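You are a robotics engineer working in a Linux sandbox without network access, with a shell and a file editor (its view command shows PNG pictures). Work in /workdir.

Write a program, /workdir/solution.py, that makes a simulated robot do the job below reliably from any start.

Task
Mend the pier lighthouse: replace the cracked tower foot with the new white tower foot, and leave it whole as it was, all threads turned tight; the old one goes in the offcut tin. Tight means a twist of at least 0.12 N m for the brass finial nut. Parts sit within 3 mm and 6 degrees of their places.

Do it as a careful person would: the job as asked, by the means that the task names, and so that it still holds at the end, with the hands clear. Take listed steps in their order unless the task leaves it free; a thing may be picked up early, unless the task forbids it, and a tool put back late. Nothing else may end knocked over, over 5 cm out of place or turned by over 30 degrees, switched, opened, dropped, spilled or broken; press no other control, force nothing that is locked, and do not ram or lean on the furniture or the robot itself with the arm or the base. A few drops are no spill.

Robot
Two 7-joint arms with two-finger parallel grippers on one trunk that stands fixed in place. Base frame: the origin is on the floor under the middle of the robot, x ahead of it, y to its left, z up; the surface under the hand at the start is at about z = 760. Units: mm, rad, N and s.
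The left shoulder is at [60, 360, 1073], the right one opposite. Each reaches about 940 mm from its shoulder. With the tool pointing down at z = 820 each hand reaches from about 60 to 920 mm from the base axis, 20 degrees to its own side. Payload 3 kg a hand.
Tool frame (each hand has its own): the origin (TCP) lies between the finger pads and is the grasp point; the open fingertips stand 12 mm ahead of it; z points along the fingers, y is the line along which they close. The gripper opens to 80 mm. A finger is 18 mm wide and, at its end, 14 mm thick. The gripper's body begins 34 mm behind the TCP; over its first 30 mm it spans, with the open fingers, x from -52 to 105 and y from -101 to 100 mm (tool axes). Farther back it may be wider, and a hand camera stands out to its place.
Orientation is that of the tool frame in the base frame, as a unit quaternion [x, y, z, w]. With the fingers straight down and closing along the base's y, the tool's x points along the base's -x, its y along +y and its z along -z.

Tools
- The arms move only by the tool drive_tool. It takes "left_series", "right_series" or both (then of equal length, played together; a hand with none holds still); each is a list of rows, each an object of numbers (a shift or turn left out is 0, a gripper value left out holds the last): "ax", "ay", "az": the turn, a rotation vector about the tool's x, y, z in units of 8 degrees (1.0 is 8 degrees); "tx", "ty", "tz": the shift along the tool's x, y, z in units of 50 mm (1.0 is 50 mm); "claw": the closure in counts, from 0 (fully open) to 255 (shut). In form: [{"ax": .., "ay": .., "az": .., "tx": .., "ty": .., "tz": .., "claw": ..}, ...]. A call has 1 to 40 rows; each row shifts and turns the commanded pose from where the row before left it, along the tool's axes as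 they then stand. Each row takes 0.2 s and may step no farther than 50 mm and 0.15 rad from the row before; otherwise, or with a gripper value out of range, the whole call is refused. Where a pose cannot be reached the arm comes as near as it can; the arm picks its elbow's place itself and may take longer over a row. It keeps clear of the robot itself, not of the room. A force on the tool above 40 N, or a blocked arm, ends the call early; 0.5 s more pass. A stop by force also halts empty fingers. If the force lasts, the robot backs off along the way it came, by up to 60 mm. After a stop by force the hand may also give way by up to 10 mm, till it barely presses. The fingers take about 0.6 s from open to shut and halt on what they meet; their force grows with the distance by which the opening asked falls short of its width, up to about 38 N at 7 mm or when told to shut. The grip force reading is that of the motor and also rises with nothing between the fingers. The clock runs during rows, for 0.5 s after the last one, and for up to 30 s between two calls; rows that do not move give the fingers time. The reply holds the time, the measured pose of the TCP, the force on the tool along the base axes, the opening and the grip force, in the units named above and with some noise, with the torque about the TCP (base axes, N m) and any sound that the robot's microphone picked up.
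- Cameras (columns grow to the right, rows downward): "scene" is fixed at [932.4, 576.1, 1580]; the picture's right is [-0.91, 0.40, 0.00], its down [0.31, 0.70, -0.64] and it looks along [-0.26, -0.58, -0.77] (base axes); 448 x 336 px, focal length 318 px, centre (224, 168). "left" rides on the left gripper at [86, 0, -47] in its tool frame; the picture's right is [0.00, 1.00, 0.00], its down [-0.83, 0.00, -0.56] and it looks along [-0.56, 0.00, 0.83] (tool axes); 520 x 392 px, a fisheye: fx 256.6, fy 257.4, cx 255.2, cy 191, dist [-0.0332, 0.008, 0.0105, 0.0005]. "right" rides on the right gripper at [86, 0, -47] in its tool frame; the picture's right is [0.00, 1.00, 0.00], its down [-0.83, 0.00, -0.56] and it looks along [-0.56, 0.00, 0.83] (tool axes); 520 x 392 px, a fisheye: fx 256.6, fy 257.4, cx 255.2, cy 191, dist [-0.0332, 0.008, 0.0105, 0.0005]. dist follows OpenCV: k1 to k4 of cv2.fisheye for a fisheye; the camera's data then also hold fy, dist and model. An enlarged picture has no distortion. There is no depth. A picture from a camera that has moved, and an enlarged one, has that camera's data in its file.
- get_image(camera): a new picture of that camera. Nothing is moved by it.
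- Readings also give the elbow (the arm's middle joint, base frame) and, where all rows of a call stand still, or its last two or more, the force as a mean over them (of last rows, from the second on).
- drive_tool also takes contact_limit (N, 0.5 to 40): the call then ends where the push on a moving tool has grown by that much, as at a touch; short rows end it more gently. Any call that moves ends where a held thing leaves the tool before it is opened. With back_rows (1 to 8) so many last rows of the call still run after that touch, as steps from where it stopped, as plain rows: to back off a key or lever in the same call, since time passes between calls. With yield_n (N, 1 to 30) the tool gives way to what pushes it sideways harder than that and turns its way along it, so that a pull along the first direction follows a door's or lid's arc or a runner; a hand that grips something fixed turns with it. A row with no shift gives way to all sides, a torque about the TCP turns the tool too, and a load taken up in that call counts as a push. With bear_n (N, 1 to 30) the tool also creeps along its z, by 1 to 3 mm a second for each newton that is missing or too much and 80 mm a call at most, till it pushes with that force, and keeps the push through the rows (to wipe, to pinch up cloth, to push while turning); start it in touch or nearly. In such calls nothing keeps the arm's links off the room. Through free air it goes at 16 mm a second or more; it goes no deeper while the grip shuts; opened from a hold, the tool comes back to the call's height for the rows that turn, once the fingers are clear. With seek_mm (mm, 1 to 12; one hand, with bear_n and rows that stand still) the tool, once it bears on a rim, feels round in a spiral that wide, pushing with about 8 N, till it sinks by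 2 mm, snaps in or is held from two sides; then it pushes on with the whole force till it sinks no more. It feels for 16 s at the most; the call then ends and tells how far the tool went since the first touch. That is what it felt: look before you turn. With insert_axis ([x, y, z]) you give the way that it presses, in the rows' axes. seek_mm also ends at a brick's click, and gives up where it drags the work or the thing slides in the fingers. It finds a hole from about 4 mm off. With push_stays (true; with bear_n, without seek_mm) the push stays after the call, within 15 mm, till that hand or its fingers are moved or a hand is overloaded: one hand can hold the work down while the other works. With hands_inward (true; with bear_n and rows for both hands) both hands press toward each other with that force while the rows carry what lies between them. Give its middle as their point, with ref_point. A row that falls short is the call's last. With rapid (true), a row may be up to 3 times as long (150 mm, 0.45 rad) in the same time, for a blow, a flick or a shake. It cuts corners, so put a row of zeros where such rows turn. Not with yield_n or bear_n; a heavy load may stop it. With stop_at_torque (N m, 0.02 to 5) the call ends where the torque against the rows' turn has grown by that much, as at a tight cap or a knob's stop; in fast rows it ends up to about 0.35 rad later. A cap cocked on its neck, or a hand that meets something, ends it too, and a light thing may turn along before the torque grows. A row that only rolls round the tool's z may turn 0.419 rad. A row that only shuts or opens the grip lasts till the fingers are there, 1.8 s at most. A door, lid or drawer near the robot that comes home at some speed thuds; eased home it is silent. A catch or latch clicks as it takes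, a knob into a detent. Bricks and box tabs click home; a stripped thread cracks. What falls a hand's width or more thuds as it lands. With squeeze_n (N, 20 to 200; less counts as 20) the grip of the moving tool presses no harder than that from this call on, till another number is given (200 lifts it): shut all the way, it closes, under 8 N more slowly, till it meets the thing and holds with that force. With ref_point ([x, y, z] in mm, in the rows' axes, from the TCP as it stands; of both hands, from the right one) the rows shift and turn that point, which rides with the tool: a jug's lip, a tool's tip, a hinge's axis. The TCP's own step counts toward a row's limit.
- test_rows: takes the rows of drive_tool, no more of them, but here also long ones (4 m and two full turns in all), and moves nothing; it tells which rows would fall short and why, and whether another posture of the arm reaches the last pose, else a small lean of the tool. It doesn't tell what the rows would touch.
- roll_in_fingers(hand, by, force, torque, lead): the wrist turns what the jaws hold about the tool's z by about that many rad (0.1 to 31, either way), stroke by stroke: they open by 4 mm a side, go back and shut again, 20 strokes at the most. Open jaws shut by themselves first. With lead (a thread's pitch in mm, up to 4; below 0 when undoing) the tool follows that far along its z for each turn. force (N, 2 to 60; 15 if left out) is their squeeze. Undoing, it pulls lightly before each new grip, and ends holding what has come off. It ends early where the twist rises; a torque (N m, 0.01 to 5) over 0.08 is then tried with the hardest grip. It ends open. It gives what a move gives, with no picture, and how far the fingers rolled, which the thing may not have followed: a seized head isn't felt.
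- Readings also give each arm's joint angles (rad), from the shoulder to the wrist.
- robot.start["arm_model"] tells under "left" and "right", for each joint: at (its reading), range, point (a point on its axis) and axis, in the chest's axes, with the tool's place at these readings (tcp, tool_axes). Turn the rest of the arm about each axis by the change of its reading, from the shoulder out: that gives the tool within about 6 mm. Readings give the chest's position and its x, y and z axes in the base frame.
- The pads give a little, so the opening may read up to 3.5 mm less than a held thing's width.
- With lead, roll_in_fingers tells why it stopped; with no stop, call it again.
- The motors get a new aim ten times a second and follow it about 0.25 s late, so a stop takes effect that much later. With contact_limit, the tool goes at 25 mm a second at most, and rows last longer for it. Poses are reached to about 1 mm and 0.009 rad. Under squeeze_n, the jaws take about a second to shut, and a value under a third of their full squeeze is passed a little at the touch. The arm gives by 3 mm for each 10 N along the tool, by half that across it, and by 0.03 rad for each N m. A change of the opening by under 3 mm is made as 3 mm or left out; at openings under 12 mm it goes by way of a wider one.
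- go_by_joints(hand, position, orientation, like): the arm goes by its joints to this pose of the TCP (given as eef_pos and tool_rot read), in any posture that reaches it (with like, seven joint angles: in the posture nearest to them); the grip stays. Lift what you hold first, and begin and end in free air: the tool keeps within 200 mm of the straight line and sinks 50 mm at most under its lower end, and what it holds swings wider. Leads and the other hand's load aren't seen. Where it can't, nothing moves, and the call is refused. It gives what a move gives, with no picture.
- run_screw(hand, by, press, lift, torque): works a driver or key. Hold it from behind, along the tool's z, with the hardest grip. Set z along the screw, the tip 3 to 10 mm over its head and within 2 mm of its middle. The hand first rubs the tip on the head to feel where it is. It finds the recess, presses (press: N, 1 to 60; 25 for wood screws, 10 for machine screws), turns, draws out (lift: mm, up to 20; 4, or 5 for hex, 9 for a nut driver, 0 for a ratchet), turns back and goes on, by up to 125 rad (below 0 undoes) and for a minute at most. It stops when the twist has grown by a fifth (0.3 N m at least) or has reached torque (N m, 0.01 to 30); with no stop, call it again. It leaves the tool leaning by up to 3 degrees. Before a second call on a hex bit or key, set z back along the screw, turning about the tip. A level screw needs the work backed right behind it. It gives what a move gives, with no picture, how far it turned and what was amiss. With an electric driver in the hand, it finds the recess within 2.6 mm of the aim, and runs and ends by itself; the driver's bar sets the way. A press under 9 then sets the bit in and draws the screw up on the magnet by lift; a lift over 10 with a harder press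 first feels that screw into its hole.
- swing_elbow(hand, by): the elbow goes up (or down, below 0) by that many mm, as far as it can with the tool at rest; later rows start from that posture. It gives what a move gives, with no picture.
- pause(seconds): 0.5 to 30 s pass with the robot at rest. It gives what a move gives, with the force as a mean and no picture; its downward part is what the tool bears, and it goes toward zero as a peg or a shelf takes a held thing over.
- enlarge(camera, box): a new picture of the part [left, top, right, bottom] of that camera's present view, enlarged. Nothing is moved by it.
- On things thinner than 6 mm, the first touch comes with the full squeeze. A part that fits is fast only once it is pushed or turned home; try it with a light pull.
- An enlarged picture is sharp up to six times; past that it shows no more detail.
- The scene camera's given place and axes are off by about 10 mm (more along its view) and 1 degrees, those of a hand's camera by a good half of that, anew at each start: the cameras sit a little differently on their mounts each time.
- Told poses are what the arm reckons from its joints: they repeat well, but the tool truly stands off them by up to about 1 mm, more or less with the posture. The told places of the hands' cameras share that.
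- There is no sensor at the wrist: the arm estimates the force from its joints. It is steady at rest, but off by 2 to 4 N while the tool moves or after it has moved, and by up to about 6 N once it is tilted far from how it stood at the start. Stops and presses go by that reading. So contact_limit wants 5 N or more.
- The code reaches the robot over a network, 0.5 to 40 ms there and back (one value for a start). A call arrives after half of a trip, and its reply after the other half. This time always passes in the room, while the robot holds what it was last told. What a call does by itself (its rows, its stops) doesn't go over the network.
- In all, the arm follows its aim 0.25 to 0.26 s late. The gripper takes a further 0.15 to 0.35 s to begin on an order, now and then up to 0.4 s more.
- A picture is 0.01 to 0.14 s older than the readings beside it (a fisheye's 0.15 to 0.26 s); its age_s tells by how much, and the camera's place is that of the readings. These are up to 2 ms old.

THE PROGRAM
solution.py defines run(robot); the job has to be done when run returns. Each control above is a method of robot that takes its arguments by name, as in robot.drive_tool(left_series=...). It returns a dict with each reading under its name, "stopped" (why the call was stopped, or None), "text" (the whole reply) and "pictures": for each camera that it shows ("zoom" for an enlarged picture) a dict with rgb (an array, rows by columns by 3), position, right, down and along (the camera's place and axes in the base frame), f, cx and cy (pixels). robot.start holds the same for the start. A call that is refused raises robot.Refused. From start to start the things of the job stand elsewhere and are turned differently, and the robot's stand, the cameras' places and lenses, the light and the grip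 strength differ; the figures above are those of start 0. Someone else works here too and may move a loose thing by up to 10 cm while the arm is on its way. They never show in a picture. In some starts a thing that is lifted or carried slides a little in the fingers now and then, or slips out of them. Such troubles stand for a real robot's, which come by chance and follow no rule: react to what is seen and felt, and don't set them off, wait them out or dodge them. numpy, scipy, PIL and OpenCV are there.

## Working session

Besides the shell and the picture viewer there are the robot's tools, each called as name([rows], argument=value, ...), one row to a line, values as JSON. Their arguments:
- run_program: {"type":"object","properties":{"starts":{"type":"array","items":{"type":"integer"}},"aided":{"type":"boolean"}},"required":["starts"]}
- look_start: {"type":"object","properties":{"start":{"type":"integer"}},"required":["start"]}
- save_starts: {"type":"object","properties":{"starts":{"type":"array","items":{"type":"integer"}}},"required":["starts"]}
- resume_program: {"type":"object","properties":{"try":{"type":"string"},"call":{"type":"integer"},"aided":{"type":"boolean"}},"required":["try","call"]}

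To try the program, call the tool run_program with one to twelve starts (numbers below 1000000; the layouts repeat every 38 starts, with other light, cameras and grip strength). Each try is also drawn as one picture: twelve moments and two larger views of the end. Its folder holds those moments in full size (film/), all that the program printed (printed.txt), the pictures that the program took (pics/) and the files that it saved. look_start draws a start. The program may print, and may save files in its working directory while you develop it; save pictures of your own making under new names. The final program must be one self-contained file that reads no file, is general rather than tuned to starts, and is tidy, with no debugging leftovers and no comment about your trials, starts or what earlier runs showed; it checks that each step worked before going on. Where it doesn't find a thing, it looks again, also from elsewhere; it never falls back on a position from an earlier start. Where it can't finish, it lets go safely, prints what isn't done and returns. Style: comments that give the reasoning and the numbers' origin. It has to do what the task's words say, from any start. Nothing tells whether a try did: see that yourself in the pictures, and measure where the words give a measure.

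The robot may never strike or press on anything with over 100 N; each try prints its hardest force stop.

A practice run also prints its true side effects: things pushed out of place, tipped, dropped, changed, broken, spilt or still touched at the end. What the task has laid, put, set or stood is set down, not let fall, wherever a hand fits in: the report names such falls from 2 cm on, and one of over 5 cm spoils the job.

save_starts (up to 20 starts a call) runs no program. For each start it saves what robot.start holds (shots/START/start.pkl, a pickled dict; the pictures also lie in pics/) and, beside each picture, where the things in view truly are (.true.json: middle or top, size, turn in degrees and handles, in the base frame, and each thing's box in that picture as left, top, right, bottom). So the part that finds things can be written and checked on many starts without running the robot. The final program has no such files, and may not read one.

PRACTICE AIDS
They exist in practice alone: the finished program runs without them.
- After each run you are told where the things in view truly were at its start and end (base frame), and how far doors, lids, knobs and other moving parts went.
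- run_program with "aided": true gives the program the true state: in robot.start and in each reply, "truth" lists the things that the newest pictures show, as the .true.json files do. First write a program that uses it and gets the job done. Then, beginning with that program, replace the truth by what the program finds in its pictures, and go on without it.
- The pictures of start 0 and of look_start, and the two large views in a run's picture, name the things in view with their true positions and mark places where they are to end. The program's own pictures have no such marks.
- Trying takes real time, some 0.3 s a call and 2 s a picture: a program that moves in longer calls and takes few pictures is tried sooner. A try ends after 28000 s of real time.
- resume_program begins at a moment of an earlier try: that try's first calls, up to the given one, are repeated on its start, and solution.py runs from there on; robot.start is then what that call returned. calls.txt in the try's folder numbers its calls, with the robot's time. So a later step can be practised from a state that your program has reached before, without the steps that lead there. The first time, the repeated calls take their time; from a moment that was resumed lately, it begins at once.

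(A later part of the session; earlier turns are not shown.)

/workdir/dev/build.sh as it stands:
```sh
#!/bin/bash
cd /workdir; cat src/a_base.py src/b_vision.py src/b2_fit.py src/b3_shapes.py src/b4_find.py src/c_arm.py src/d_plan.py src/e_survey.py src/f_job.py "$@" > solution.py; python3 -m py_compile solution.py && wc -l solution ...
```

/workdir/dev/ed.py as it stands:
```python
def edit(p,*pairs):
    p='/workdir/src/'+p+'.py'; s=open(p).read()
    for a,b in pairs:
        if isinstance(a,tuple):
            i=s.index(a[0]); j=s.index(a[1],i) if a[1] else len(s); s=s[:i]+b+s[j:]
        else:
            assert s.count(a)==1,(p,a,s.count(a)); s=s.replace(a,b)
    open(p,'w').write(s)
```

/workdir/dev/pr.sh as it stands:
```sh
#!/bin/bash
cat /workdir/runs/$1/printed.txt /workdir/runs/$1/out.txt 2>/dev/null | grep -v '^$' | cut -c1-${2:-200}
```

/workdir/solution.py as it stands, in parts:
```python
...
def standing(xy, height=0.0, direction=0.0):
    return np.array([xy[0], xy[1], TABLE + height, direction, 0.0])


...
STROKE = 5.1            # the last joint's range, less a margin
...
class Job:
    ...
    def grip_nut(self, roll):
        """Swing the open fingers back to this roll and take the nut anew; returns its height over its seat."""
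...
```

```bash
cd /workdir && cat src/a_base.py src/c_arm.py src/d_plan.py
```

```text
"""Mend the pier lighthouse.

The lighthouse is a stack of turned parts on a rod, held by a finial nut. One hand
unscrews the nut, stands the parts on free table, puts the cracked foot in the tin,
threads the new foot and the parts back on and turns the nut tight. Every place comes
from fitting the things' outlines to pictures from the hand's camera.
Lengths are in mm, angles in rad.
"""
from contextlib import suppress
from dataclasses import dataclass

import cv2
import numpy as np
from scipy.ndimage import grey_closing, map_coordinates
from scipy.spatial.transform import Rotation

TABLE = 760.0
UP = np.array([0.0, 0.0, 1.0])
TURN = 2 * np.pi
YAWS = np.arange(24) * TURN / 24
CLEAR = TABLE + 210      # a TCP this high carries any part over the finial (156 tall)
LEAN = np.radians(43)    # so leant, the rod passes between the palm and the camera
ASIDE = 33               # so far toward the camera, a held part doesn't hide what it is to go onto
CAMERA = np.array([86.0, 0.0, -47.0])   # in the tool frame, as given
GIVE = 0.3               # mm that the arm yields for each newton along the tool
STILL = [{"tx": 0.0}]


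class Trouble(Exception):
    """The job can't be finished."""


class Setback(Trouble):
    """A step didn't work out, and is worth another go."""


class Blocked(Setback):
    """An arm didn't get where it was sent."""


def rotation(vector):
    return cv2.Rodrigues(np.asarray(vector, float))[0]


def rotation_vector(matrix):
    return Rotation.from_matrix(matrix).as_rotvec()


def facing(yaw, lean=0.0):
    """Fingers down, with the hand's body leaning off toward the direction yaw."""
    return rotation(yaw * UP) @ rotation([0, lean, 0]) @ np.diag([-1.0, 1.0, -1.0])


def yaw_of(rot):
    return np.arctan2(-rot[0, 1], rot[1, 1])


def towards(yaw):
    return np.array([np.cos(yaw), np.sin(yaw), 0.0])


def wrap(angle, period=TURN):
    return (angle + period / 2) % period - period / 2


def at(xy, z):
    return np.array([xy[0], xy[1], z], float)


def cage(xy, radius, low, high):
    """Points round an upright cylinder, its heights counted from the table."""
    return [at(xy, TABLE + height) + radius * towards(side * TURN / 8) for height in (low, high) for side in range(8)]


def norm(vectors):
    return np.linalg.norm(vectors, axis=-1)


def ramp(x, zero, one):
    return np.clip((x - zero) / (one - zero), 0, 1)


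def blur(image, sigma):
    return cv2.GaussianBlur(np.asarray(image, np.float32), (0, 0), sigma)


# ---------------------------------------------------------------------------- the arms

def hand_balls(pos, rot, opening):
    """Balls (x, y, z, radius) that cover the fingers, the palm, the box on its back,
    the camera and the hand's neck; sizes as given and as the other hand's camera sees them."""
    balls = [(0, side * (opening / 2 + out), z, 10) for side in (-1, 1) for out, z in ((5, 4), (12, -20))]
    balls += [(x, y, z, 12) for x in (-12, 12) for y in range(-90, 91, 18) for z in (-45, -85)]
    balls += [(-44, y, z, 10) for y in (-8, 8) for z in (-53, -76)]
    balls += [(95, 0, -66, 24), (0, 0, -135, 65), (0, 0, -190, 50), (0, 0, -240, 50)]
    balls = np.array(balls, float)
    return np.c_[pos + balls[:, :3] @ rot.T, balls[:, 3]]


class Arm:
    """One arm with its gripper and its camera."""

    def __init__(self, robot, name):
        self.robot, self.name = robot, name
        self.mount = np.zeros(6)    # how the camera truly sits, see View
        self.held = None            # the part in the fingers
        self.twist = 0.0            # its heading less the hand's
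        self.lean = 0.0             # the hand's lean at which it is upright
        self.read(robot.start)
        model, chest = robot.start["arm_model"][name], np.array(robot.start["chest position"])
        self.home = np.array(model["at"])
        self.low, self.high = np.array(model["range"]).T
        self.pivots, self.axes = np.array(model["point"]) + chest, np.array(model["axis"])
        self.home_pos, self.home_rot = np.array(model["tcp"]) + chest, np.array(model["tool_axes"]).T
        self.shoulder = self.pivots[1]
        self.easy_yaw = yaw_of(self.rot) + self.rolled - np.arctan2(*(self.pos - self.shoulder)[1::-1])

    def read(self, reply):
        self.pos = np.array(reply[self.name + "_eef_pos"])
        self.rot = Rotation.from_quat(reply[self.name + "_tool_rot"]).as_matrix()
        self.joints = np.array(reply[self.name + "_joint angles"])
        self.gap = reply[self.name + "_finger_gap"]

    def chain(self, joints):
        """The tool's pose and each joint's point and axis at these joint angles."""
        rot, shift, pivots, axes = np.eye(3), np.zeros(3), [], []
        for pivot, axis, angle in zip(self.pivots, self.axes, joints - self.home):
            pivots.append(rot @ pivot + shift)
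            axes.append(rot @ axis)
            step = rotation(axis * angle)
            shift, rot = shift + rot @ (pivot - step @ pivot), rot @ step
        return rot @ self.home_pos + shift, rot @ self.home_rot, np.array(pivots), np.array(axes)

    def posture(self, pos, rot):
        """Joint angles for a pose, elbow up, and their room to the limits (< 0: out of reach)."""
        middle, half = (self.low + self.high) / 2, (self.high - self.low) / 2
        best = self.joints, -1.0
        for roll in (-1.7, 1.7):
            joints = np.r_[self.home[:6], middle[6] + roll]
            for count in range(50):
                here, turned, pivots, axes = self.chain(joints)
                miss = np.r_[(pos - here) / 300, cv2.Rodrigues(rot @ turned.T)[0].ravel()]
                slope = np.vstack([np.cross(axes, here - pivots).T / 300, axes.T])
                inverse = slope.T @ np.linalg.inv(slope @ slope.T + 1e-3 * np.eye(6))
                wish = np.zeros(7)
                if count < 40:      # the last rounds only close the miss
                    wish = -0.5 * ((joints - middle) / half) ** 5
                    wish[:3] += np.cross(axes[:3], pivots[3] - pivots[:3])[:, 2] / 1000
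                step = inverse @ (miss - slope @ wish) + wish
                joints = np.clip(joints + step / max(1, 2 * np.abs(step).max()), self.low, self.high)
            # The elbow (joint 4) is straight at 0.47, well before its own limit.
            room = min((half - np.abs(joints - middle)).min(), abs(joints[3] - 0.47) + 0.05)
            if norm(miss) < 0.004 and room > best[1]:
                best = joints, room
        return best

    def wrist_balls(self, joints):
        """Balls (x, y, z, radius) that cover the wrist and the forearm, which bulges to one side."""
        _, _, pivots, axes = self.chain(joints)
        wrist, side = pivots[5], -axes[5]
        back = axes[4] * np.sign(axes[4] @ (pivots[3] - wrist))
        return np.array([[*(wrist + aside * side + behind * back), 52]
                         for aside, behind in ((0, 0), (40, 0), (80, 0), (70, 60), (55, 120), (0, 200))])

    def rows(self, poses, step=45.0, long_way=False, pace=0.14):
        """Rows from the present pose through the given ones, in straight lines."""
        rows, pos, rot = [], self.pos, self.rot
        for goal, goal_rot in poses:
            yaw = wrap(yaw_of(goal_rot) - yaw_of(rot))
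            if long_way and abs(yaw) > 0.2:
                yaw -= TURN * np.sign(yaw)
            swing = rotation_vector(rotation(-yaw * UP) @ goal_rot @ rot.T)
            count = int(max(norm(goal - pos) / step, np.hypot(yaw, norm(swing)) / pace)) + 1
            stride, first = (goal - pos) / count, rot
            for share in np.arange(1, count + 1) / count:
                turned = rotation(share * yaw * UP) @ rotation(share * swing) @ first
                values = np.r_[rot.T @ stride / 50, np.degrees(rotation_vector(rot.T @ turned)) / 8]
                rows.append(dict(zip(("tx", "ty", "tz", "ax", "ay", "az"), values.tolist())))
                rot = turned
            pos = goal
        return rows

    def drive(self, rows, **options):
        """Play rows; False if they were cut short by a touch or by the arm's reach."""
        for first in range(0, len(rows), 40):
            reply = self.robot.drive_tool(**{self.name + "_series": rows[first:first + 40]}, **options)
            self.read(reply)
            if self.held and (self.gap < self.held.width / 2 or "left the tool" in reply["text"]):
                part, self.held = self.held, None
                raise Setback("the %s slipped out of the fingers" % part.name)
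            if reply["stopped"] or "out of reach" in reply["text"]:
                return False
        return True

    def move(self, pos, rot=None, step=45.0, long_way=False, **options):
        if not self.drive(self.rows([(pos, self.rot if rot is None else rot)], step, long_way), **options):
            raise Blocked("the %s arm was stopped on its way" % self.name)

    def rise(self, height):
        if self.pos[2] < height - 2:
            self.move(at(self.pos, height), step=20.0)

    def swing(self, pos, rot, then=()):
        """Go to a pose, turning whichever way round lets the arm also reach the places to come."""
        for long_way in (False, True):
            rows = self.rows([(place, rot) for place in (pos, *then)], 120.0, long_way, pace=0.3)
            if "every row is in reach" in self.robot.test_rows(**{self.name + "_series": rows})["text"]:
                self.move(pos, rot, long_way=long_way)
                return True
        return False

    def unwind(self, pos, rot, like):
        """Change the posture by a joint move. It may sag by 50 mm, so it is made that much higher."""
        self.swing(at(self.pos, max(self.pos[2], CLEAR + 50)), self.rot)
        try:
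            self.read(self.robot.go_by_joints(
                hand=self.name, position=at(pos, max(pos[2], CLEAR + 50)).tolist(),
                orientation=Rotation.from_matrix(rot).as_quat().tolist(), like=like.tolist()))
        except self.robot.Refused:
            return False
        return True

    def travel(self, pos, rot, work=None):
        """Go to a pose over the top of things, in a posture that also reaches the place of work."""
        self.rise(CLEAR)
        over, then = at(pos, max(CLEAR, pos[2])), [pos, pos if work is None else work]
        # Upright, at half the reach and with the last joint mid-range, the hand can turn every way.
        bearing = np.arctan2(*(pos + self.pos - 2 * self.shoulder)[1::-1])
        hub = at(self.shoulder + 520 * towards(bearing), CLEAR + 50), facing(bearing + self.easy_yaw)
        detours = (lambda: True,
                   lambda: self.swing(*hub) or self.unwind(*hub, self.posture(*hub)[0]),
                   lambda: self.unwind(pos, rot, self.posture(then[1], rot)[0]),
                   lambda: self.unwind(hub[0], rot, self.posture(then[1], rot)[0]))
        if not any(detour() and self.swing(over, rot, then) for detour in detours):
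            raise Blocked("the %s arm has no way to its place" % self.name)
        if pos[2] < CLEAR:      # down among the things it goes slowly, ready to stop
            self.move(pos, rot, contact_limit=18)

    def feel_down(self, pos, rot, step=2.0):
        """Sink to pos or onto what is in the way; returns by how much it stays above pos."""
        touch = np.inf
        # Joint friction shifts the force reading by up to 8 N, so a touch is more, and is felt twice.
        while not self.drive(self.rows([(pos, rot)], step), contact_limit=9) and touch - self.pos[2] > 1:
            touch = self.pos[2]
            self.move(self.pos + 2 * UP, rot)
        return self.pos[2] - pos[2]

    def open(self, width):
        self.drive([{"claw": int(255 * (1 - min(width, 80) / 80))}])

    def shut(self):
        self.drive([{"claw": 255}])

    def grip(self, part, heading):
        """Shut the fingers on a part, and check by their opening that they have it."""
        self.shut()
        if abs(self.gap - part.width) > 3:
            self.open(part.width + 16)
            raise Setback("the fingers missed the %s" % part.name)
        self.held, self.twist, self.lean = part, heading - yaw_of(self.rot), np.arcsin(self.rot[2, 0])

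    def release(self, margin=16):
        self.held = None
        self.open(self.gap + margin)

    def roll(self, angle, advance=0.0):
        """Rows that roll about the fingers' axis (clockwise from above) and advance along it."""
        count = int(abs(angle) / 0.41) + 1
        return [{"az": float(np.degrees(angle) / 8 / count), "tz": float(advance / 50 / count)}] * count

    def wind(self, angle, torque, pitch):
        """Screw on what is between the fingers, and let go; True if it resisted with this torque."""
        reply = self.robot.roll_in_fingers(hand=self.name, by=angle, force=60, torque=torque, lead=pitch)
        self.read(reply)
        return "rose to the torque" in (reply["stopped"] or "")

    @property
    def rolled(self):
        """How far the last joint stands clockwise from the middle of its range."""
        return (self.joints[6] - (self.low[6] + self.high[6]) / 2) * np.sign(self.axes[6] @ self.home_rot[:, 2])

    def rest(self):
        """Up and out to its own side, where the other arm has room."""
        place = at(self.shoulder * [1, 1.2, 1] + [340, 0, 0], TABLE + 340)
        if norm(self.pos - place) > 20:
            self.travel(place, facing(0))

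    def look(self):
        """A wide picture. It lags by a quarter second, so the arm first stands still."""
        self.drive(STILL)
        return View(self.robot.get_image(camera=self.name)["pictures"][self.name], self)

    def look_at(self, points):
        """An enlarged picture that takes in these points."""
        self.drive(STILL)
        lens = dict(self.robot.start["pictures"][self.name], position=self.pos + self.rot @ CAMERA)
        turned = self.rot @ Rotation.from_quat(self.robot.start[self.name + "_tool_rot"]).as_matrix().T
        for axis in ("right", "down", "along"):
            lens[axis] = turned @ lens[axis]
        pixels, size = View(lens, self).project(np.array(points)), np.array(lens["rgb"].shape[1::-1])
        half = np.clip(np.ptp(pixels, axis=0).max() / 2, 44, size[1] / 2 - 1)     # sharp up to six times
        middle = np.clip((pixels.min(0) + pixels.max(0)) / 2, half, size - half)
        box = [int(side) for side in np.r_[middle - half, middle + half]]
        return View(self.robot.enlarge(camera=self.name, box=box)["pictures"]["zoom"], self)


# --------------------------------------------------------------------------- the bench

def turns(pos, liked, lean, step=YAWS[1], cost=0.0):
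    """Options (cost, TCP, orientation) for a hand at pos, turned from the liked yaw in such steps."""
    return [(cost + 0.8 * np.sqrt(abs(wrap(turn))), pos, facing(liked + turn, lean))
            for turn in np.arange(0, TURN - 0.01, step)]


class Bench:
    """What is known to be on the table, and where a hand has room among it."""

    def __init__(self):
        self.pier = self.tin = None             # their poses; the rod stands on the pier's middle
        self.stack = [OLD_FOOT, *UPPER_PARTS]   # on the rod, from below
        self.places = {}                        # the poses of the parts on the table or in the tin
        self.headings = {}                      # how these are turned about their axes
        self.bare_votes = self.all_votes = 0.0
        self.free = None                        # distance to the nearest thing; < 0 within things

    def note(self, view):
        bare, weight = bare_table(view)
        self.bare_votes, self.all_votes = self.bare_votes + bare * weight, self.all_votes + weight
        bare = (self.bare_votes > 0.6 * self.all_votes + 0.01).astype(np.uint8)
        outside, inside = (cv2.distanceTransform(mask, cv2.DIST_L2, 5) for mask in (bare, 1 - bare))
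        self.free = CELL * (outside - inside)

    def posts(self, but):
        """The known things as upright cylinders (x, y, radius, height), the rod and its stack first."""
        stack_height = OLD_FOOT.seat + sum(part.height for part in self.stack)
        posts = [(*self.pier[:2], 12, TIP + 10), (*self.pier[:2], 24, stack_height)]
        posts += [(*(self.pier[:3] + step * towards(self.pier[3]))[:2], 14, 24) for step in (-55, -35, 35, 55)]
        posts += [(x, y, 2, z - TABLE) for x, y, z in placed(TIN_RIM[::3, 0], self.tin)]
        posts += [(*waist(part, pose)[:2], part.radius, max(part.height, 16))
                  for part, pose in self.places.items() if part is not but]
        return np.array(posts)

    def crowding(self, balls, posts, pos):
        """A cost for coming within 15 mm of known things, and a milder one for the others,
        which are taken to be the taller the wider they are."""
        if norm(pos[:2] - self.pier[:2]) < 10:      # working on the tower itself
            posts = posts[2:]
        beside = np.maximum(norm(balls[:, None, :2] - posts[:, :2]) - posts[:, 2], 0)
        above = np.maximum(balls[:, 2:3] - TABLE - posts[:, 3], 0)
        room = (np.hypot(beside, above) - balls[:, 3:]).min()
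        unknown = (beside.min(1) > 45) & (norm(balls[:, :2] - pos[:2]) > 45)
        guessed = np.clip(10 - 2 * on_plan(self.free, balls[:, :2]), 0, 170) * unknown
        return (max(15 - room, 0) / 5) ** 2 + 3 * ramp(TABLE + guessed - balls[:, 2] + balls[:, 3], 0, 40).max()

    def stance(self, arm, part, options):
        """The TCP and orientation, among the options, that leave the hand and the arm's joints most room."""
        posts, best = self.posts(part), (np.inf, None, None)
        options = [(cost + self.crowding(hand_balls(pos, rot, part.width + 14), posts, pos), pos, rot)
                   for cost, pos, rot in options]
        for cost, pos, rot in sorted(options, key=lambda option: option[0]):
            if cost > best[0] - 0.2:
                break
            joints, room = arm.posture(pos, rot)
            if room > 0:
                room = min(room, arm.posture(at(pos + ASIDE * towards(yaw_of(rot)), CLEAR), rot)[1])
            cost += 6 * ramp(room, 0.6, 0) ** 2 + 3 * self.crowding(arm.wrist_balls(joints), posts, pos)
            if room > 0 and cost < best[0]:
                best = cost, pos, rot
        if best[1] is None:
            raise Trouble("the %s hand can't reach the place of the %s" % (arm.name, part.name))
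        return best[1:]

    def free_spots(self, arms, near):
        """The best few (cost, place) to stand a part: on bare table, apart, and in easy reach."""
        spots = PLAN[::10, ::10].reshape(-1, 2)
        cost = 20 * ramp(on_plan(self.free, spots), 50, 10) ** 2 + norm(spots - near[:2]) / 250
        keep_off = [(self.pier, 130), (self.tin, 130)]
        for pose, apart in keep_off + [(pose, 120 if part is NEW_FOOT else 70) for part, pose in self.places.items()]:
            cost += 20 * ramp(norm(spots - pose[:2]), apart, apart - 25) ** 2
        for arm in arms:
            cost += 10 * ramp(np.abs(norm(spots - arm.shoulder[:2]) - 550), 200, 350) ** 2
        return [(cost[index], spots[index]) for index in np.argsort(cost)[:20]]
```

```bash
cd /workdir && cat src/b4_find.py src/e_survey.py src/b3_shapes.py
```

```text
# ------------------------------------------------------------- searching wide pictures

SEA = (-1.35, -0.75, -0.5)      # the colour of the pier's plate, as with the parts


def plan_match(view, edges, directions=(0.0,), slack=2.0):
    """How well level edges lie on the picture's, for each of their directions and each place on the plan."""
    rgb, shown = plan_view(view, edges[0, 0, 2])
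    shown = cv2.erode(shown.astype(np.uint8), np.ones((5, 5)))
    field = blur(edge_directions(rgb) * shown[..., None], slack / CELL)
    field /= np.maximum(norm(field), 0.7)[..., None]    # a whole faint outline beats half a strong one
    reach, layers = int(norm(edges[:, 0, :2]).max() / CELL) + 1, []
    for direction in directions:
        start, end = np.moveaxis(edges @ rotation(direction * UP).T, 1, 0)[..., :2]
        angle = 2 * np.arctan2(*(end - start).T[::-1])
        kernel = np.zeros((2 * reach + 1, 2 * reach + 1, 2), np.float32)
        np.add.at(kernel, tuple((start.T / CELL + reach).round().astype(int)), np.c_[np.cos(angle), -np.sin(angle)])
        layers.append(sum(cv2.filter2D(field[..., k], -1, kernel[..., k] / len(edges)) for k in (0, 1)))
    return np.array(layers)


def wood_colour(view):
    """The table's colour at each place. Against it, the lamps and the camera's cast drop out."""
    level, bare = np.log(plan_view(view, 0)[0] + 10), bare_table(view)[0]
    return (blur(level * bare[..., None], 35) + np.median(level[bare], 0) / 1000) / (blur(bare, 35) + 0.001)[..., None]


def likeness(rgb, wood, colour):
    """How much pixels look like a colour; the stronger a colour, the more it varies."""
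    off = np.log(rgb + 10) - wood - colour
    shade = off.mean(-1)
    return np.exp(-(norm(off - shade[..., None]) / (0.13 + 0.25 * np.ptp(colour))) ** 4
                  - (shade / (0.3 + 0.4 * abs(np.mean(colour)))) ** 4)


def patches(view, wood, colour, height, radius):
    """Where on the plan there is a patch of this colour and size at this height."""
    rgb, shown = plan_view(view, height)
    like = likeness(rgb, wood, colour) * shown
    return (blur(like, 0.5 * radius / CELL) - blur(like, 1.5 * radius / CELL)).clip(0)


def oblong_signs(view, outline):
    return plan_match(view, outline, np.arange(30) * np.pi / 30).max(0).clip(0) ** 3


def tin_signs(view):
    return oblong_signs(view, TIN_RIM)


def tower_signs(view, parts):
    """The sea's colour, together with the outline of its plate or the green and the red of the tower."""
    wood = wood_colour(view)
    tower = sum(patches(view, wood, part.colour, part.seat + 8, part.radius)
                for part in (TOWER_TOP, ROOF, ROOF) if part in parts)
    return np.sqrt(patches(view, wood, SEA, 8, 60)) * (oblong_signs(view, PIER_EDGES[0]) + tower)


def part_signs(view, part):
    """A round edge of the part's size, best round a patch of its colour; in shade, white looks like the table."""
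    radius, height = max(part.outline, key=lambda corner: corner[0] + corner[1] / 2)
    roundness = plan_match(view, ring(radius, height))[0].clip(0)
    return roundness ** 2 * (0.2 + patches(view, wood_colour(view), part.colour, height, radius))


def colour_share(view, part, pose):
    """How much of a part, if it had this pose, would have its colour."""
    points = placed(np.vstack([ring(0.6 * radius, height)[:, 0] for radius, height in part.outline]), pose)
    return likeness(view.colours(points[None]), on_plan(wood_colour(view), pose[:2]), part.colour).mean()


def peaks(layer, count):
    """The cells of the highest few summits on the plan, 30 mm apart or more."""
    tops = np.argwhere((layer == cv2.dilate(layer, np.ones((31, 31)))) & (layer > 0))
    return sorted(map(tuple, tops), key=lambda cell: -layer[cell])[:count]


# ---------------------------------------------------------------------- finding things

REACH = 810     # from the shoulder; farther out a hand can't lean every way
LOOKOUTS = [np.array([x, y]) for x in (450, 800) for y in (-600, -250, 100, 450)]
# A thing that is there matches by about 0.6, and one that isn't by about 0.1.
# More is asked of a thing that is sought among lookalikes.
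THERE, SURELY_THERE = 0.3, 0.45


class Eyes:
    """Finds the things with the hands' cameras and keeps the bench's knowledge of them up to date."""

    def __init__(self, arms, bench):
        self.arms, self.bench, self.active = arms, bench, arms[0]
        self.workers = arms     # after the survey, only those with a calibrated camera

    def use(self, arm):
        """One arm works at a time, with the other out of its way."""
        for other in self.arms:
            if other is not arm:
                other.rest()
        self.active = arm
        return arm

    def arm_for(self, place, liked):
        return min(self.workers, key=lambda arm: max(norm(place[:2] - arm.shoulder[:2]), REACH) - (arm is liked))

    def look_over(self, spot, yaw):
        """A wide picture with the spot near its middle: the camera looks 34 degrees ahead of the fingers."""
        if not self.active.held:
            self.active.open(max(self.active.gap + 5, 38))      # the fingers may be shut on the rod
        arm = self.use(self.arm_for(spot, self.active))
        out = at(spot, arm.shoulder[2]) - 90 * towards(yaw) - arm.shoulder
        arm.travel(at(arm.shoulder + out * np.clip(norm(out), 380, 740) / norm(out), TABLE + 270), facing(yaw))
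        if not arm.held:
            arm.open(80)
        view = arm.look()
        self.bench.note(view)
        return view

    def likely_places(self, name, near, signs):
        """Yield (picture, place) from three sides of where a thing should be, then from all over the table."""
        lookouts = [(near[:2], yaw) for yaw in (0, 1.1, -1.1)]
        lookouts += [(spot, 0) for spot in sorted(LOOKOUTS, key=lambda spot: norm(spot - near[:2]))]
        for spot, yaw in lookouts:
            try:
                view = self.look_over(spot, yaw)
            except Blocked:
                continue
            for cell in peaks(signs(view) * np.exp(-(norm(PLAN - spot) / 350) ** 2), 8):
                yield view, PLAN[cell]
        raise Trouble("the %s is nowhere to be seen" % name)

    def find_oblong(self, name, near, signs, shape, top, enough):
        """Find the pier or the tin. The first of them that a camera sees also serves to calibrate it."""
        for wide, xy in self.likely_places(name, near, signs):
            arm, raw = wide.arm, not wide.arm.mount.any()
            view = arm.look_at(cage(xy, 95, 0, top))
            poses = [standing(xy, 0, near[3] + turn) for turn in np.arange(-3, 3) * np.pi / 6]
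            pose, score = fit(view, shape, poses, (27, 27, 27 * raw, 0.26, 0), 4.5)
            if score > enough and view.shows(placed(shape.edges[0][:, 0], pose)).mean() > 0.7:
                return self.calibrate_on(view, shape, standing(pose, 0, pose[3]), top) if raw else pose

    def calibrate_on(self, view, shape, pose, top):
        arm, views = view.arm, [view]
        arm.travel(at(pose, TABLE + top + 80), facing(0))
        for roll, height in ((-2.35, 80), (-0.8, 25), (2.35, 80), (0.8, 25)):
            arm.move(at(pose, TABLE + top + height))
            arm.drive(arm.roll(roll - arm.rolled))
            views.append(arm.look_at(cage(pose, 75, 0, 28) + cage(pose, 30, top, top)))
        pose, score = calibrate(views, shape, pose)
        if score < THERE:
            arm.mount = np.zeros(6)
            raise Setback("the pictures for calibrating the %s camera disagree" % arm.name)
        return pose

    def find_tower(self):
        stack = self.bench.stack
        self.bench.pier = self.find_oblong("lighthouse", self.bench.pier, lambda view: tower_signs(view, stack),
                                           tower_shape(stack), NUT.seat + NUT.height, THERE)

    def find_tin(self):
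        self.bench.tin = self.find_oblong("offcut tin", self.bench.tin, tin_signs, TIN, 80, SURELY_THERE)

    def survey(self, views):
        """Find everything, beginning with the first pictures, whose cameras disagree by some 20 mm."""
        def best_place(signs):
            layer = sum(blur(cv2.dilate(signs(view), np.ones((9, 9))), 3) for view in views)
            return standing(PLAN[np.unravel_index(layer.argmax(), layer.shape)])

        bench = self.bench
        for view in views:
            bench.note(view)
        bench.tin, bench.pier = best_place(tin_signs), best_place(lambda view: tower_signs(view, bench.stack))
        self.active = self.arm_for(bench.tin, self.active)      # if it can, one arm does it all
        self.find_tower()
        self.find_tin()
        self.workers = [arm for arm in self.arms if arm.mount.any()]
        self.find_part(NEW_FOOT, bench.pier)

    def find_part(self, part, near):
        """Find a part that isn't where it was: back on the rod, or on the table whichever way up."""
        bench, shape, looked_at = self.bench, part_shape(part), None
        its_turn = part.seat == OLD_FOOT.seat + sum(below.height for below in bench.stack)
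        for wide, xy in self.likely_places(part.name, near, lambda view: part_signs(view, part)):
            if its_turn and wide is not looked_at and norm(near[:2] - bench.pier[:2]) < 60:
                looked_at = wide
                if self.height_on_rod(wide.arm.look_at(cage(bench.pier, 30, 20, 160)), part) is not None:
                    return bench.stack.append(part)
            if any(norm(xy - pose[:2]) < 25 for pose in [bench.pier, *bench.places.values()]):
                continue
            view = wide.arm.look_at(cage(xy, part.radius + 20, 0, part.height))
            pose, score = fit(view, shape, resting_poses(part, xy), (15, 15, 0, 0, 0), 2.5, (5, 5, 2, 0.2, 0.1))
            if score > SURELY_THERE and colour_share(wide, part, pose) > 0.15:
                bench.places[part] = pose
                return

    def watch_tower(self, arm, also=(), turned=(-0.3, 0, 0.3)):
        """Look at the tower from where the hand is. The pier is loose, and creeps while it is worked on."""
        bench = self.bench
        view = arm.look_at(cage(bench.pier, 26, 0, 160) + list(also))
        poses = [bench.pier + [0, 0, 0, turn, 0] for turn in turned]
        pose, score = fit(view, tower_shape(bench.stack), poses, (6, 6, 0, 0.15, 0))
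        if score < THERE:
            self.find_tower()
            raise Setback("the pier wasn't where it had been")
        bench.pier = pose
        return view

    def height_on_rod(self, view, part):
        """How far over its seat a part sits on the rod; None if it isn't there. Held, it shows less of itself."""
        pose, score = fit(view, part_shape(part), standing(self.bench.pier, part.seat + 3), (1, 1, 6, 0, 0), 1.0)
        return pose[2] - TABLE - part.seat if score > (THERE / 2 if view.held else THERE) else None

    def watch_part(self, arm, part, pose):
        """The exact pose of a part that should lie under the open hand."""
        view = arm.look_at(cage(waist(part, pose), 42, 0, part.height))
        upright = abs(pose[4]) < 0.4
        spans = (7.5, 7.5, 1, 0, 0) if upright else (7.5, 7.5, 3, 0.1, 0.03)
        pose, score = fit(view, part_shape(part), pose * [1, 1, 1, 1, not upright], spans)
        if score < THERE:
            raise Setback("the %s wasn't where it had been" % part.name)
        self.bench.headings[part] = true_heading(view, part, pose, self.bench.headings.get(part, self.bench.pier[3]))
        return pose


def held_pose(view, part):
    """How a part sits in the fingers, and how well that matches. It can slide along the pads and tilt
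    between them; a tapered one can also tilt toward one of them."""
    shape, yaw, found = part_shape(part), yaw_of(view.rot), []
    undersides = around(-part.grip * UP, (9, 0, 7.5), (1.5, 1.5, 1.5))
    for tilt in np.linspace(-0.24, 0.24, 9):
        poses = np.array([[*place, yaw, tilt, 0] for place in placed(undersides, np.r_[view.pos, yaw, tilt])])
        doubt = (2, 2, 2, 0, 0.05, 0.05 * (part in (NEW_FOOT, TOWER_TOP)))
        found.append(polish([view], shape, poses[match(view, shape, poses, 1).argmax()], doubt))
    # Tilted into the line of sight, all its rings would match the top one. So the fits are
    # compared by how much of the picture they account for; in doubt, less tilt wins.
    pose = max(found, key=lambda pose: explained(view, shape, pose) * (1 - norm(pose[4:])))
    return pose, match(view, shape, pose[None], 0.3)[0]


# -------------------------------------------------------------------------- the shapes
# All measured on enlarged pictures. The pier is a plate with an eight-sided plinth and two decks.

BORE = 2.9              # radius
RAILING = (22.5, 15)    # the gallery's top rail: radius and height
TIP = 145               # the rod's tip over the table
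PIER_EDGES = [line((65, 32, 9), (-65, 32, 9), (-65, -32, 9), (65, -32, 9), (65, 32, 9), spacing=3),
              line(*[28.3 * towards(corner * TURN / 8) + 22 * UP for corner in range(9)], spacing=3),
              *[line((25 * end, 11, 21), (63 * end, 11, 21), (63 * end, -11, 21), (25 * end, -11, 21), spacing=3)
                for end in (-1, 1)]]
TIN_RIM = line(*[(54.5 * np.sign(np.cos(angle)), 34.5 * np.sign(np.sin(angle)), 28) + 10 * towards(angle)
                 for angle in (np.arange(25) + 0.5) * TURN / 24], spacing=3)
TIN = Shape(edges=[TIN_RIM, TIN_RIM * (0.98, 0.98, 0.05)])     # its rim and its floor
ROD_TIP = Shape(((2.5, TIP - 8), (2.5, TIP - 1), (1.5, TIP)), [ring(2.5, TIP - 1), ring(1.5, TIP)])


def stacked(parts):
    return [(radius, part.seat + height) for part in parts for radius, height in part.outline]


def part_shape(part):
    corners = [*part.outline, (BORE, 0)] + [(BORE, part.height)] * (part is not NUT) + [RAILING] * (part is GALLERY)
    return Shape(part.outline, [ring(*corner) for corner in corners])


def tower_shape(parts):
    """The pier with these parts on its rod. The nut only hides things, since its height varies."""
    outline = stacked([part for part in parts if part is not NUT])
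    corners = outline + [(RAILING[0], GALLERY.seat + RAILING[1])] * (GALLERY in parts)
    return Shape(outline, PIER_EDGES + [ring(*corner) for corner in corners], stacked(parts))


def waist(part, pose):
    """The middle of the stretch where a part is wide enough to be gripped."""
    heights = [height for radius, height in part.outline if radius > 0.82 * part.radius]
    return placed((min(heights) + max(heights)) / 2 * UP, pose)[0]


def resting_poses(part, xy):
    """The ways in which a part can rest here: upright, on its side, and on its head or its point."""
    ways = [(0, 0)] + [(yaw, np.pi / 2) for yaw in YAWS]
    ways += [(yaw, np.radians(138)) for yaw in YAWS] if part in (ROOF, NUT) else [(0, np.pi)]
    poses = []
    for direction, tilt in ways:
        lowest = min(height * np.cos(tilt) - radius * np.sin(tilt) for radius, height in part.outline)
        pose = np.array([0, 0, TABLE - lowest, direction, tilt])
        poses.append(pose + [*(xy - waist(part, pose)[:2]), 0, 0, 0])
    return poses


def true_heading(view, part, pose, heading):
    """The heading nearest to the given one at which the part's dark marks lie as in the picture."""
    if not part.marks:
        return heading
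    (radius, height), angles = part.marks, np.radians(np.arange(360))
    out = np.array([towards(angle) for angle in angles])
    points = placed(height * UP, pose) + radius * out + np.arange(-2, 3)[:, None, None] * UP
    facing_camera = (out * (view.camera()[0] - points[0])).sum(1)
    level = np.log(view.colours(points).mean((0, 2)) + 10)
    dark = grey_closing(level, int(np.degrees(part.repeat) / 2), mode="wrap") - level
    wave = facing_camera.clip(0) * view.shows(points[0]) * dark * np.exp(1j * angles * TURN / part.repeat)
    return heading + wrap(np.angle(wave.sum()) * part.repeat / TURN - heading, part.repeat)


def calibrate(views, shape, pose):
    """Find how the camera truly sits on the hand, from views of a thing that stands still.
    The camera's shift turns with the hand and the thing's place doesn't, which tells them apart."""
    step, total = 3, 0
    shifts = around(np.zeros(5), (15, 15, 27, 21, 21), [step] * 5)      # three of the camera, two of the thing
    for view in views:
        scores = match(view, shape, around(pose, (36, 36, 36, 0, 0), [step] * 5), 0.7 * step).reshape(25, 25, 25)
        seeming = shifts[:, 3:] @ np.eye(2, 3) - shifts[:, :3] @ view.camera()[1].T
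        total += map_coordinates(scores, (seeming.T + 36) / step, order=1)
    best = shifts[total.argmax()]
    views[0].arm.mount[:3], pose = best[:3], pose + [*best[3:], 0, 0, 0]
    for slack in (3, 1):
        pose = polish(views, shape, pose, (5, 5, 0, 0.1, 0), slack, (4, 4, 10, 1, 1, 1))
    return pose, min(match(view, shape, pose[None], 0.3)[0] for view in views)
```

```bash
cd /workdir && cat src/b_vision.py src/b2_fit.py; cat dev/sum.sh; cat dev/w.py
```

```text
# --------------------------------------------------------------------------- the parts

@dataclass(frozen=True)
class Part:
    """A turned part; sizes were measured on enlarged pictures."""
    name: str
    outline: tuple      # corners (radius, height) from its underside up
    seat: float         # its underside in the lighthouse, over the table
    grip: float         # the TCP over its underside: the pads touch no other part
    width: float        # what the opening reads when it is held
    repeat: float       # it looks the same after this turn
    colour: tuple       # logarithms of its red, green and blue against the table's
    marks: tuple = ()   # radius and height of its dark windows or bars, which show how it is turned
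    lean: float = LEAN

    @property
    def height(self):
        return self.outline[-1][1]

    @property
    def radius(self):
        return max(radius for radius, _ in self.outline)


FOOT_OUTLINE = ((22, 0), (22, 8.3), (18.5, 36))
NUT_OUTLINE = ((7.6, 0), (10, 2.1), (10, 11), (2.8, 14.8), (1.4, 20))
OLD_FOOT = Part("cracked foot", FOOT_OUTLINE, 22, 30, 40.5, TURN / 6, (0.1, 0.05, -0.2))
NEW_FOOT = Part("new foot", FOOT_OUTLINE, 22, 30, 40.5, TURN / 6, (0.3, 0.37, 0.45), (19.7, 24.5))
TOWER_TOP = Part("red tower top", ((18.4, 0), (16, 30)), 58, 24, 33.5, TURN / 24, (0, -1.1, -1.1))
GALLERY = Part("gallery", ((20, 0), (23, 2), (23, 9)), 88, 15.5, 45, TURN / 16, (-1.2, -1.15, -1.05))
LANTERN = Part("lantern", ((13, 0), (13, 7.6), (13, 24)), 97, 23, 25, TURN / 8, (-1.3, -1.2, -1.1), (13, 12))
ROOF = Part("roof", ((17, 0), (17, 8), (3, 15)), 121, 15.5, 33, TURN / 24, (-0.9, -0.25, -0.4))
NUT = Part("finial nut", NUT_OUTLINE, 136, 13.5, 19, TURN / 20, (-0.4, -0.6, -1.45), lean=0.0)
UPPER_PARTS = [TOWER_TOP, GALLERY, LANTERN, ROOF, NUT]


# ------------------------------------------------------------------------ the pictures

class View:
    """A picture with its camera. A hand's camera sits a few mm off its given place:
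    mount holds that shift and its turn (in 1/100 rad), both in the picture's axes."""

    def __init__(self, picture, arm=None):
        self.lens, self.arm, self.fields = picture, arm, {}
        self.rgb = picture["rgb"].astype(np.float32)
        self.told_axes = Rotation.from_matrix(
            np.transpose([picture[axis] for axis in ("right", "down", "along")])).as_matrix()
        if arm:
            self.pos, self.rot, self.gap, self.held = arm.pos, arm.rot, arm.gap, arm.held

    def camera(self):
        if not self.arm:
            return np.array(self.lens["position"], float), self.told_axes
        shift, turn = self.arm.mount[:3], self.arm.mount[3:] / 100
        return self.pos + self.rot @ CAMERA + self.told_axes @ shift, self.told_axes @ rotation(turn)

    def project(self, points):
        (eye, axes), lens = self.camera(), self.lens
        x, y, z = np.moveaxis((points - eye) @ axes, -1, 0)
        if lens.get("model") == "fisheye":
            across = np.hypot(x, y) + 1e-9
            angle = np.arctan2(across, z)
            scale = angle * np.polyval([*lens["dist"][::-1], 1], angle ** 2) / across
        else:
            scale = 1 / np.maximum(z, 1)
        return np.stack([lens["cx"] + lens["f"] * x * scale,
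                         lens["cy"] + lens.get("fy", lens["f"]) * y * scale], -1)

    def shows(self, points):
        """Which points lie in the frame and aren't behind the fingers, the palm or a held part."""
        pixels = self.project(points)
        shown = ((pixels > 3) & (pixels < np.array(self.rgb.shape[1::-1]) - 4)).all(-1)
        if self.arm:
            eye, way = (self.camera()[0] - self.pos) @ self.rot, (points - self.camera()[0]) @ self.rot
            inner, outer = self.gap / 2 - 2, self.gap / 2 + 30
            for box in (((-12, inner, -40), (12, outer, 14)), ((-12, -outer, -40), (12, -inner, 14)),
                        ((-26, -105, -100), (26, 105, -31))):
                crossings = (np.array(box) - eye) / (way[..., None, :] + 1e-9)
                shown &= crossings.min(-2).max(-1).clip(0) > crossings.max(-2).min(-1).clip(None, 1)
            if self.held:
                to_part = (self.held.height / 2 - self.held.grip) * self.rot[2] - eye
                beside = norm(np.cross(way, to_part)) / norm(way) > self.held.radius + 2
                shown &= beside | (norm(way - to_part) < 40)
        return shown

    def colours(self, points):
        return sample(self.rgb, self.project(points))

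    def pixel_size(self, point):
        return norm(point - self.camera()[0]) / self.lens["f"]

    def edge_field(self, spread):
        """The picture's edge directions, spread by so many pixels and scaled back to full strength."""
        spread = round(spread, 1)
        if not self.fields:
            self.fields[0] = edge_directions(self.rgb)
        if spread not in self.fields:
            self.fields[spread] = blur(self.fields[0], spread) * np.hypot(spread, 1) / 2.5
        return self.fields[spread]


def edge_directions(rgb):
    """Cosine and sine of twice the edges' direction. Faint and strong edges count alike,
    so the light doesn't matter, and the grain, which runs all ways, cancels out."""
    level = np.log(blur(rgb, 1) + 25)
    x, y = cv2.Sobel(level, -1, 1, 0) / 8, cv2.Sobel(level, -1, 0, 1) / 8
    xx, xy, yy = (x * x).mean(2), (x * y).mean(2), (y * y).mean(2)
    return np.dstack([xx - yy, 2 * xy]) / (blur(xx + yy, 2.5) + 0.012 ** 2)[..., None]


def sample(image, pixels):
    """The image at a table of pixel places."""
    return cv2.remap(image, np.clip(pixels, -9, 999).astype(np.float32), None, cv2.INTER_LINEAR)


CELL = 2.0
PLAN = np.stack(np.meshgrid(np.arange(200, 1100, CELL), np.arange(-900, 900, CELL), indexing="ij"), -1)


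def plan_view(view, height):
    """The picture redrawn from above for one height over the table, and where it is valid."""
    points = np.dstack([PLAN, np.full(PLAN.shape[:2], TABLE + height)])
    return view.colours(points), view.shows(points)


def on_plan(layer, xy):
    cells = np.clip(((xy - PLAN[0, 0]) / CELL).round().astype(int), 0, np.array(layer.shape[:2]) - 1)
    return layer[cells[..., 0], cells[..., 1]]


def bare_table(view):
    """Where a picture shows bare table, its one big smooth patch, and how well it sees there."""
    rgb, shown = plan_view(view, 0)
    level = np.log(rgb + 15)
    rough = blur(np.abs(blur(level, 1) - blur(level, 4)).max(2), 2) > 0.028
    _, labels, stats, _ = cv2.connectedComponentsWithStats(rough.astype(np.uint8))
    rough &= stats[labels, cv2.CC_STAT_AREA] > 70       # smaller marks are the wood's own
    smooth = cv2.morphologyEx((shown & ~rough).astype(np.uint8), cv2.MORPH_OPEN, np.ones((5, 5)))
    _, labels = cv2.connectedComponents(smooth, connectivity=4)
    light = np.bincount(labels.ravel(), (rgb.mean(2) * smooth).ravel())
    eye = view.camera()[0]
    detail = view.lens["f"] * (eye[2] - TABLE) / (norm(PLAN - eye[:2]) ** 2 + (eye[2] - TABLE) ** 2)
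    return labels == light.argmax(), shown * detail ** 2


# ---------------------------------------------------------------------- outline fitting
# A pose is (x, y, z, direction, tilt): a thing's underside, and its axis tilted toward that
# direction. A held part has a sixth figure, its tilt to the side. Edges are pairs of points
# close together, in the thing's own frame.

def axes_of(poses):
    return Rotation.from_euler("ZYX"[:poses.shape[-1] - 3], poses[..., 3:]).as_matrix()


def placed(points, poses):
    """Points of a thing in the base frame, for one pose or for a table of poses."""
    return points @ np.swapaxes(axes_of(poses), -1, -2) + poses[..., None, :3]


def standing(xy, height=0.0, direction=0.0):
    return np.array([xy[0], xy[1], TABLE + height, direction, 0.0])


def line(*corners, spacing=2.0):
    edges = []
    for start, end in zip(np.array(corners[:-1], float), np.array(corners[1:], float)):
        count = int(norm(end - start) / spacing) + 1
        points = start + (np.arange(count)[:, None] + 0.5) / count * (end - start)
        edges.append(np.stack([points, points + (end - start) / 1000], 1))
    return np.vstack(edges)


def ring(radius, height):
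    angles = np.linspace(0, TURN, int(6 + 3.5 * radius), endpoint=False)[:, None] + [0, 0.001]
    return np.stack([radius * np.cos(angles), radius * np.sin(angles), np.full_like(angles, height)], -1)


class Shape:
    """What a camera sees of a thing: its edges, and the flanks of a turned body."""

    def __init__(self, outline=(), edges=(), cover=None):
        self.outline, self.edges = outline, edges
        self.cover = outline if cover is None else cover    # the turned body that hides edges

    def hidden(self, points, eye):
        if not len(self.cover):
            return np.zeros(len(points), bool)
        way = (eye - points) / norm(eye - points)[:, None]
        ray = points + np.arange(1, 160, 1.5)[:, None, None] * way
        radii, heights = np.transpose(self.cover)
        return (norm(ray[..., :2]) < np.interp(ray[..., 2], heights, radii, 0, 0) - 0.15).any(0)

    def seen(self, view, pose):
        """The edges in sight when the thing has about this pose."""
        eye = (view.camera()[0] - pose[:3]) @ axes_of(pose)
        edges = list(self.edges)
        for (low_radius, low), (high_radius, high) in zip(self.outline, self.outline[1:]):
            # A cone's flanks are where the line of sight grazes it.
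            cosine = (low_radius + (high_radius - low_radius) / (high - low + 1e-6) * (eye[2] - low)) / norm(eye[:2])
            if high - low > 2 and abs(cosine) < 1:
                for side in (-1, 1):
                    out = towards(np.arctan2(eye[1], eye[0]) + side * np.arccos(cosine))
                    edges.append(line(low_radius * out + low * UP, high_radius * out + high * UP))
        edges = np.vstack(edges)
        return edges[~self.hidden(edges[:, 0], eye) & view.shows(placed(edges[:, 0], pose))]


def drawn(view, edges, poses):
    """Where the edges fall in the picture, and their normals there."""
    pixels = view.project(placed(edges[:, 0], poses))
    along = view.project(placed(edges[:, 1], poses)) - pixels
    return pixels, along[..., ::-1] * [1, -1] / (norm(along)[..., None] + 1e-12)


def response(field, pixels, normals):
    """How clearly the picture has edges with these normals at these places."""
    found, (x, y) = sample(field, pixels), np.moveaxis(normals, -1, 0)
    return found[..., 0] * (x * x - y * y) + found[..., 1] * 2 * x * y


def match(view, shape, poses, slack):
    """For poses alike, how well the shape's edges lie on the picture's, give or take slack mm."""
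    middle = poses[len(poses) // 2]
    edges = shape.seen(view, middle)
    if len(edges) < 12:
        return np.zeros(len(poses))
    field = view.edge_field(slack / view.pixel_size(middle[:3]))
    return np.concatenate([response(field, *drawn(view, edges, some)).mean(1)
                           for some in np.array_split(poses, len(poses) // 500 + 1)])


def evidence(view, shape, pose):
    """For each edge in sight: its place in the picture (in mm), its normal, and how clearly it is there."""
    size, edges = view.pixel_size(pose[:3]), shape.seen(view, pose)
    if len(edges) < 12:
        return np.eye(2), np.eye(2), np.zeros(2)
    pixels, normals = drawn(view, edges, pose)
    return pixels * size, normals, response(view.edge_field(0.3 / size), pixels[None], normals)[0]


def sureness(view, shape, pose):
    """The match in the direction where it is worst: edges that all run one way prove nothing."""
    _, normals, clear = evidence(view, shape, pose)
    return np.linalg.eigvals(np.linalg.solve(normals.T @ normals + np.eye(2), normals.T * clear @ normals)).real.min()


def explained(view, shape, pose):
    """How much of the picture's edges a pose accounts for; lines that fall together count once."""
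    places, _, clear = evidence(view, shape, pose)
    return (clear / np.exp(-(norm(places[:, None] - places) / 2) ** 2).sum(1)).sum()


def around(pose, spans, steps):
    """A grid of poses up to spans away."""
    ranges = [np.arange(-(span // step), span // step + 1) * step for span, step in zip(spans, steps)]
    return pose + np.stack(np.meshgrid(*ranges, indexing="ij"), -1).reshape(-1, len(pose))


def search(view, shape, pose, spans, step):
    """The best pose on a grid of this step; a turn counts by the way of a point 40 mm out."""
    poses = around(pose, spans, [step, step, step, step / 40, step / 40])
    return poses[match(view, shape, poses, 0.7 * step).argmax()]


def polish(views, shape, pose, doubt, slack=1.2, mount_doubt=np.zeros(6)):
    """Draw a shape onto the nearest edges of the pictures by least squares, with ever less slack.
    Doubt says how far each figure of the pose, or of the camera's mount, may be off."""
    arm, doubt = views[0].arm, np.diag(np.r_[doubt, mount_doubt])
    first, ways = np.r_[pose, arm.mount], doubt[doubt.any(1)]
    shares = np.zeros(len(ways))

    def adopt(some):
        values = first + some @ ways
        arm.mount = values[-6:]
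        return values[:-6]

    for width in np.geomspace(slack, 0.25, 16):
        stiffness, pull = np.eye(len(ways)), -shares
        for view in views:
            pose = adopt(shares)
            edges = shape.seen(view, pose)
            if len(edges) < 12:
                continue
            pixels, normals = drawn(view, edges, pose)
            steps = np.linspace(-2.5, 2.5, 31)[:, None]
            offsets = steps * max(width / view.pixel_size(pose[:3]), 1.2)
            weights = response(view.edge_field(0), pixels + offsets[..., None] * normals, normals)
            weights = weights.clip(0) ** 2 * np.exp(-steps ** 2 / 2) / 15
            slopes = np.array([((drawn(view, edges, adopt(shares + nudge))[0] - pixels) * normals).sum(1) * 1000
                               for nudge in np.eye(len(ways)) / 1000])
            stiffness += slopes * weights.sum(0) @ slopes.T
            pull = pull + slopes @ (weights * offsets).sum(0)
        shares = shares + np.linalg.solve(stiffness, pull)
    return adopt(shares)


def fit(view, shape, poses, spans, step=1.5, doubt=None):
    """The pose that matches best within about spans of any of the given ones, and how well it does."""
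    rough = [search(view, shape, pose, spans, step) for pose in np.atleast_2d(poses)]
    rough.sort(key=lambda pose: -match(view, shape, pose[None], 0.7 * step)[0])
    fine = [polish([view], shape, pose, doubt or spans, step) for pose in rough[:6]]
    return max(((pose, sureness(view, shape, pose)) for pose in fine), key=lambda pair: pair[1])


#!/bin/bash
cd /workdir; for d in runs/$1_*; do r=${d#runs/}; echo "== $r"; dev/pr.sh $r 900 | grep -E "w\[|Trying|DROP|  !|JUMP|END|Stopped|Error" | grep -v "go_by_joints None\|held thing left" | sed 's/ON finial.*//' | cut -c1-${2:-190}; done

def _rel(): return '%d/%d' % (wrap(tru(NUT)[3] - tru('model pier')[3], 360), tru('model pier')[3])
after(Arm, 'wind', lambda r, s, *a: print('w[%s%s]' % (_rel(), ' T' if r else SPY.last['stopped'] or ''), end=' '))
after(Job, 'withdraw', lambda r, s: say('END', _rel(), 'pier', tru('model pier')[:2] - SPY.log[0][3]['model pier']['centre'][:2], tru('model pier')[3] - SPY.log[0][3]['model pier']['yaw'], 'mod', [round(wrap((tru(p) - tru('model pier'))[3], np.degrees(p.repeat))) for p in (NEW_FOOT, GALLERY, LANTERN)]))
```

```bash
cd /workdir/dev && python3 - <<'E'
from ed import edit
edit('f_job',
 ("for _ in range(2):\n            self.grip_nut(0)\n            way, turn = self.berth[:3] - bench.pier[:3], self.berth[3] - bench.pier[3]",
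  "for _ in range(3):\n            self.grip_nut(0)\n            way, turn = self.berth[:3] - bench.pier[:3], np.clip(self.berth[3] - bench.pier[3], -STROKE / 2, STROKE / 2)"),
 ("            bench.pier = self.berth\n","            bench.pier = standing(self.berth, 0, bench.pier[3] + turn)\n"))
E
cd /workdir && dev/build.sh dev/spy.py dev/w.py; awk 'length>120' solution.py | head
```

```text
1415 solution.py
NAMES = {OLD_FOOT: 'cracked tower foot', NEW_FOOT: 'white tower foot', TOWER_TOP: 'red tower top', GALLERY: 'black gallery', LANTERN: 'yellow lantern', ROOF: 'green roof', NUT: 'brass finial nut'}
        s.r = robot; s.start = robot.start; s.Refused = robot.Refused; s.log = []; s.truth = {}; s.last = robot.start; s.note('start', {}, robot.start)
                if 'put_back' not in s.tag and norm(c - o['centre']) > 6 and min(norm(c - s.last[h + '_eef_pos']) for h in ('left', 'right')) > 25: print('  ** JUMP', len(s.log), s.tag, n, o['centre'], c, t.get('tilt'))
        s.log.append((s.tag, {a: b for a, b in rep.items() if a != 'truth'}, {a: b for a, b in s.last.items() if a not in ('pictures', 'text', 'truth', 'arm_model')}, dict(s.truth), name, {a: (len(b) if 'series' in a else b) for a, b in k.items()}))
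        if rep.get('heard') or name == 'go_by_joints' or (rep.get('stopped') and k.get('contact_limit') != 9 and name != 'roll_in_fingers'): print('  !', len(s.log) - 1, s.tag, name, rep.get('heard'), str(rep.get('stopped'))[:100])
    t = SPY.truth.get(NAMES.get(n, n)); return np.array([*t['centre'][:2], t['foot_top_z'][0], t['yaw'], t['tilt']]) if t else np.zeros(5)
    if FITS[-1][1] in ('find_part', 'find_oblong', 'discard', 'unscrew') or (FITS[-1][1] != 'held_pose' and r[1] < 0.4): say('  fit', FITS[-1][1], deg(r[0]).round(), '%.2f' % r[1])
    p, sc = r = _held(view, part); say('held', part.name, (placed(part.grip * UP, p)[0] - view.pos) @ facing(p[3]), 'tilt %.1f (%d) score %.2f' % (p[4] * 57.3, tru(part)[4], sc)); return r
after(Eyes, 'survey', lambda r, s, *a: say('survey', deg(s.bench.pier) - tru('model pier'), deg(s.bench.tin) - tru('offcut tin')))
after(Eyes, 'find_part', lambda r, s, p, n: say('found', p.name, deg(s.bench.places[p]).round() if p in s.bench.places else 'on rod', tru(p)))
```

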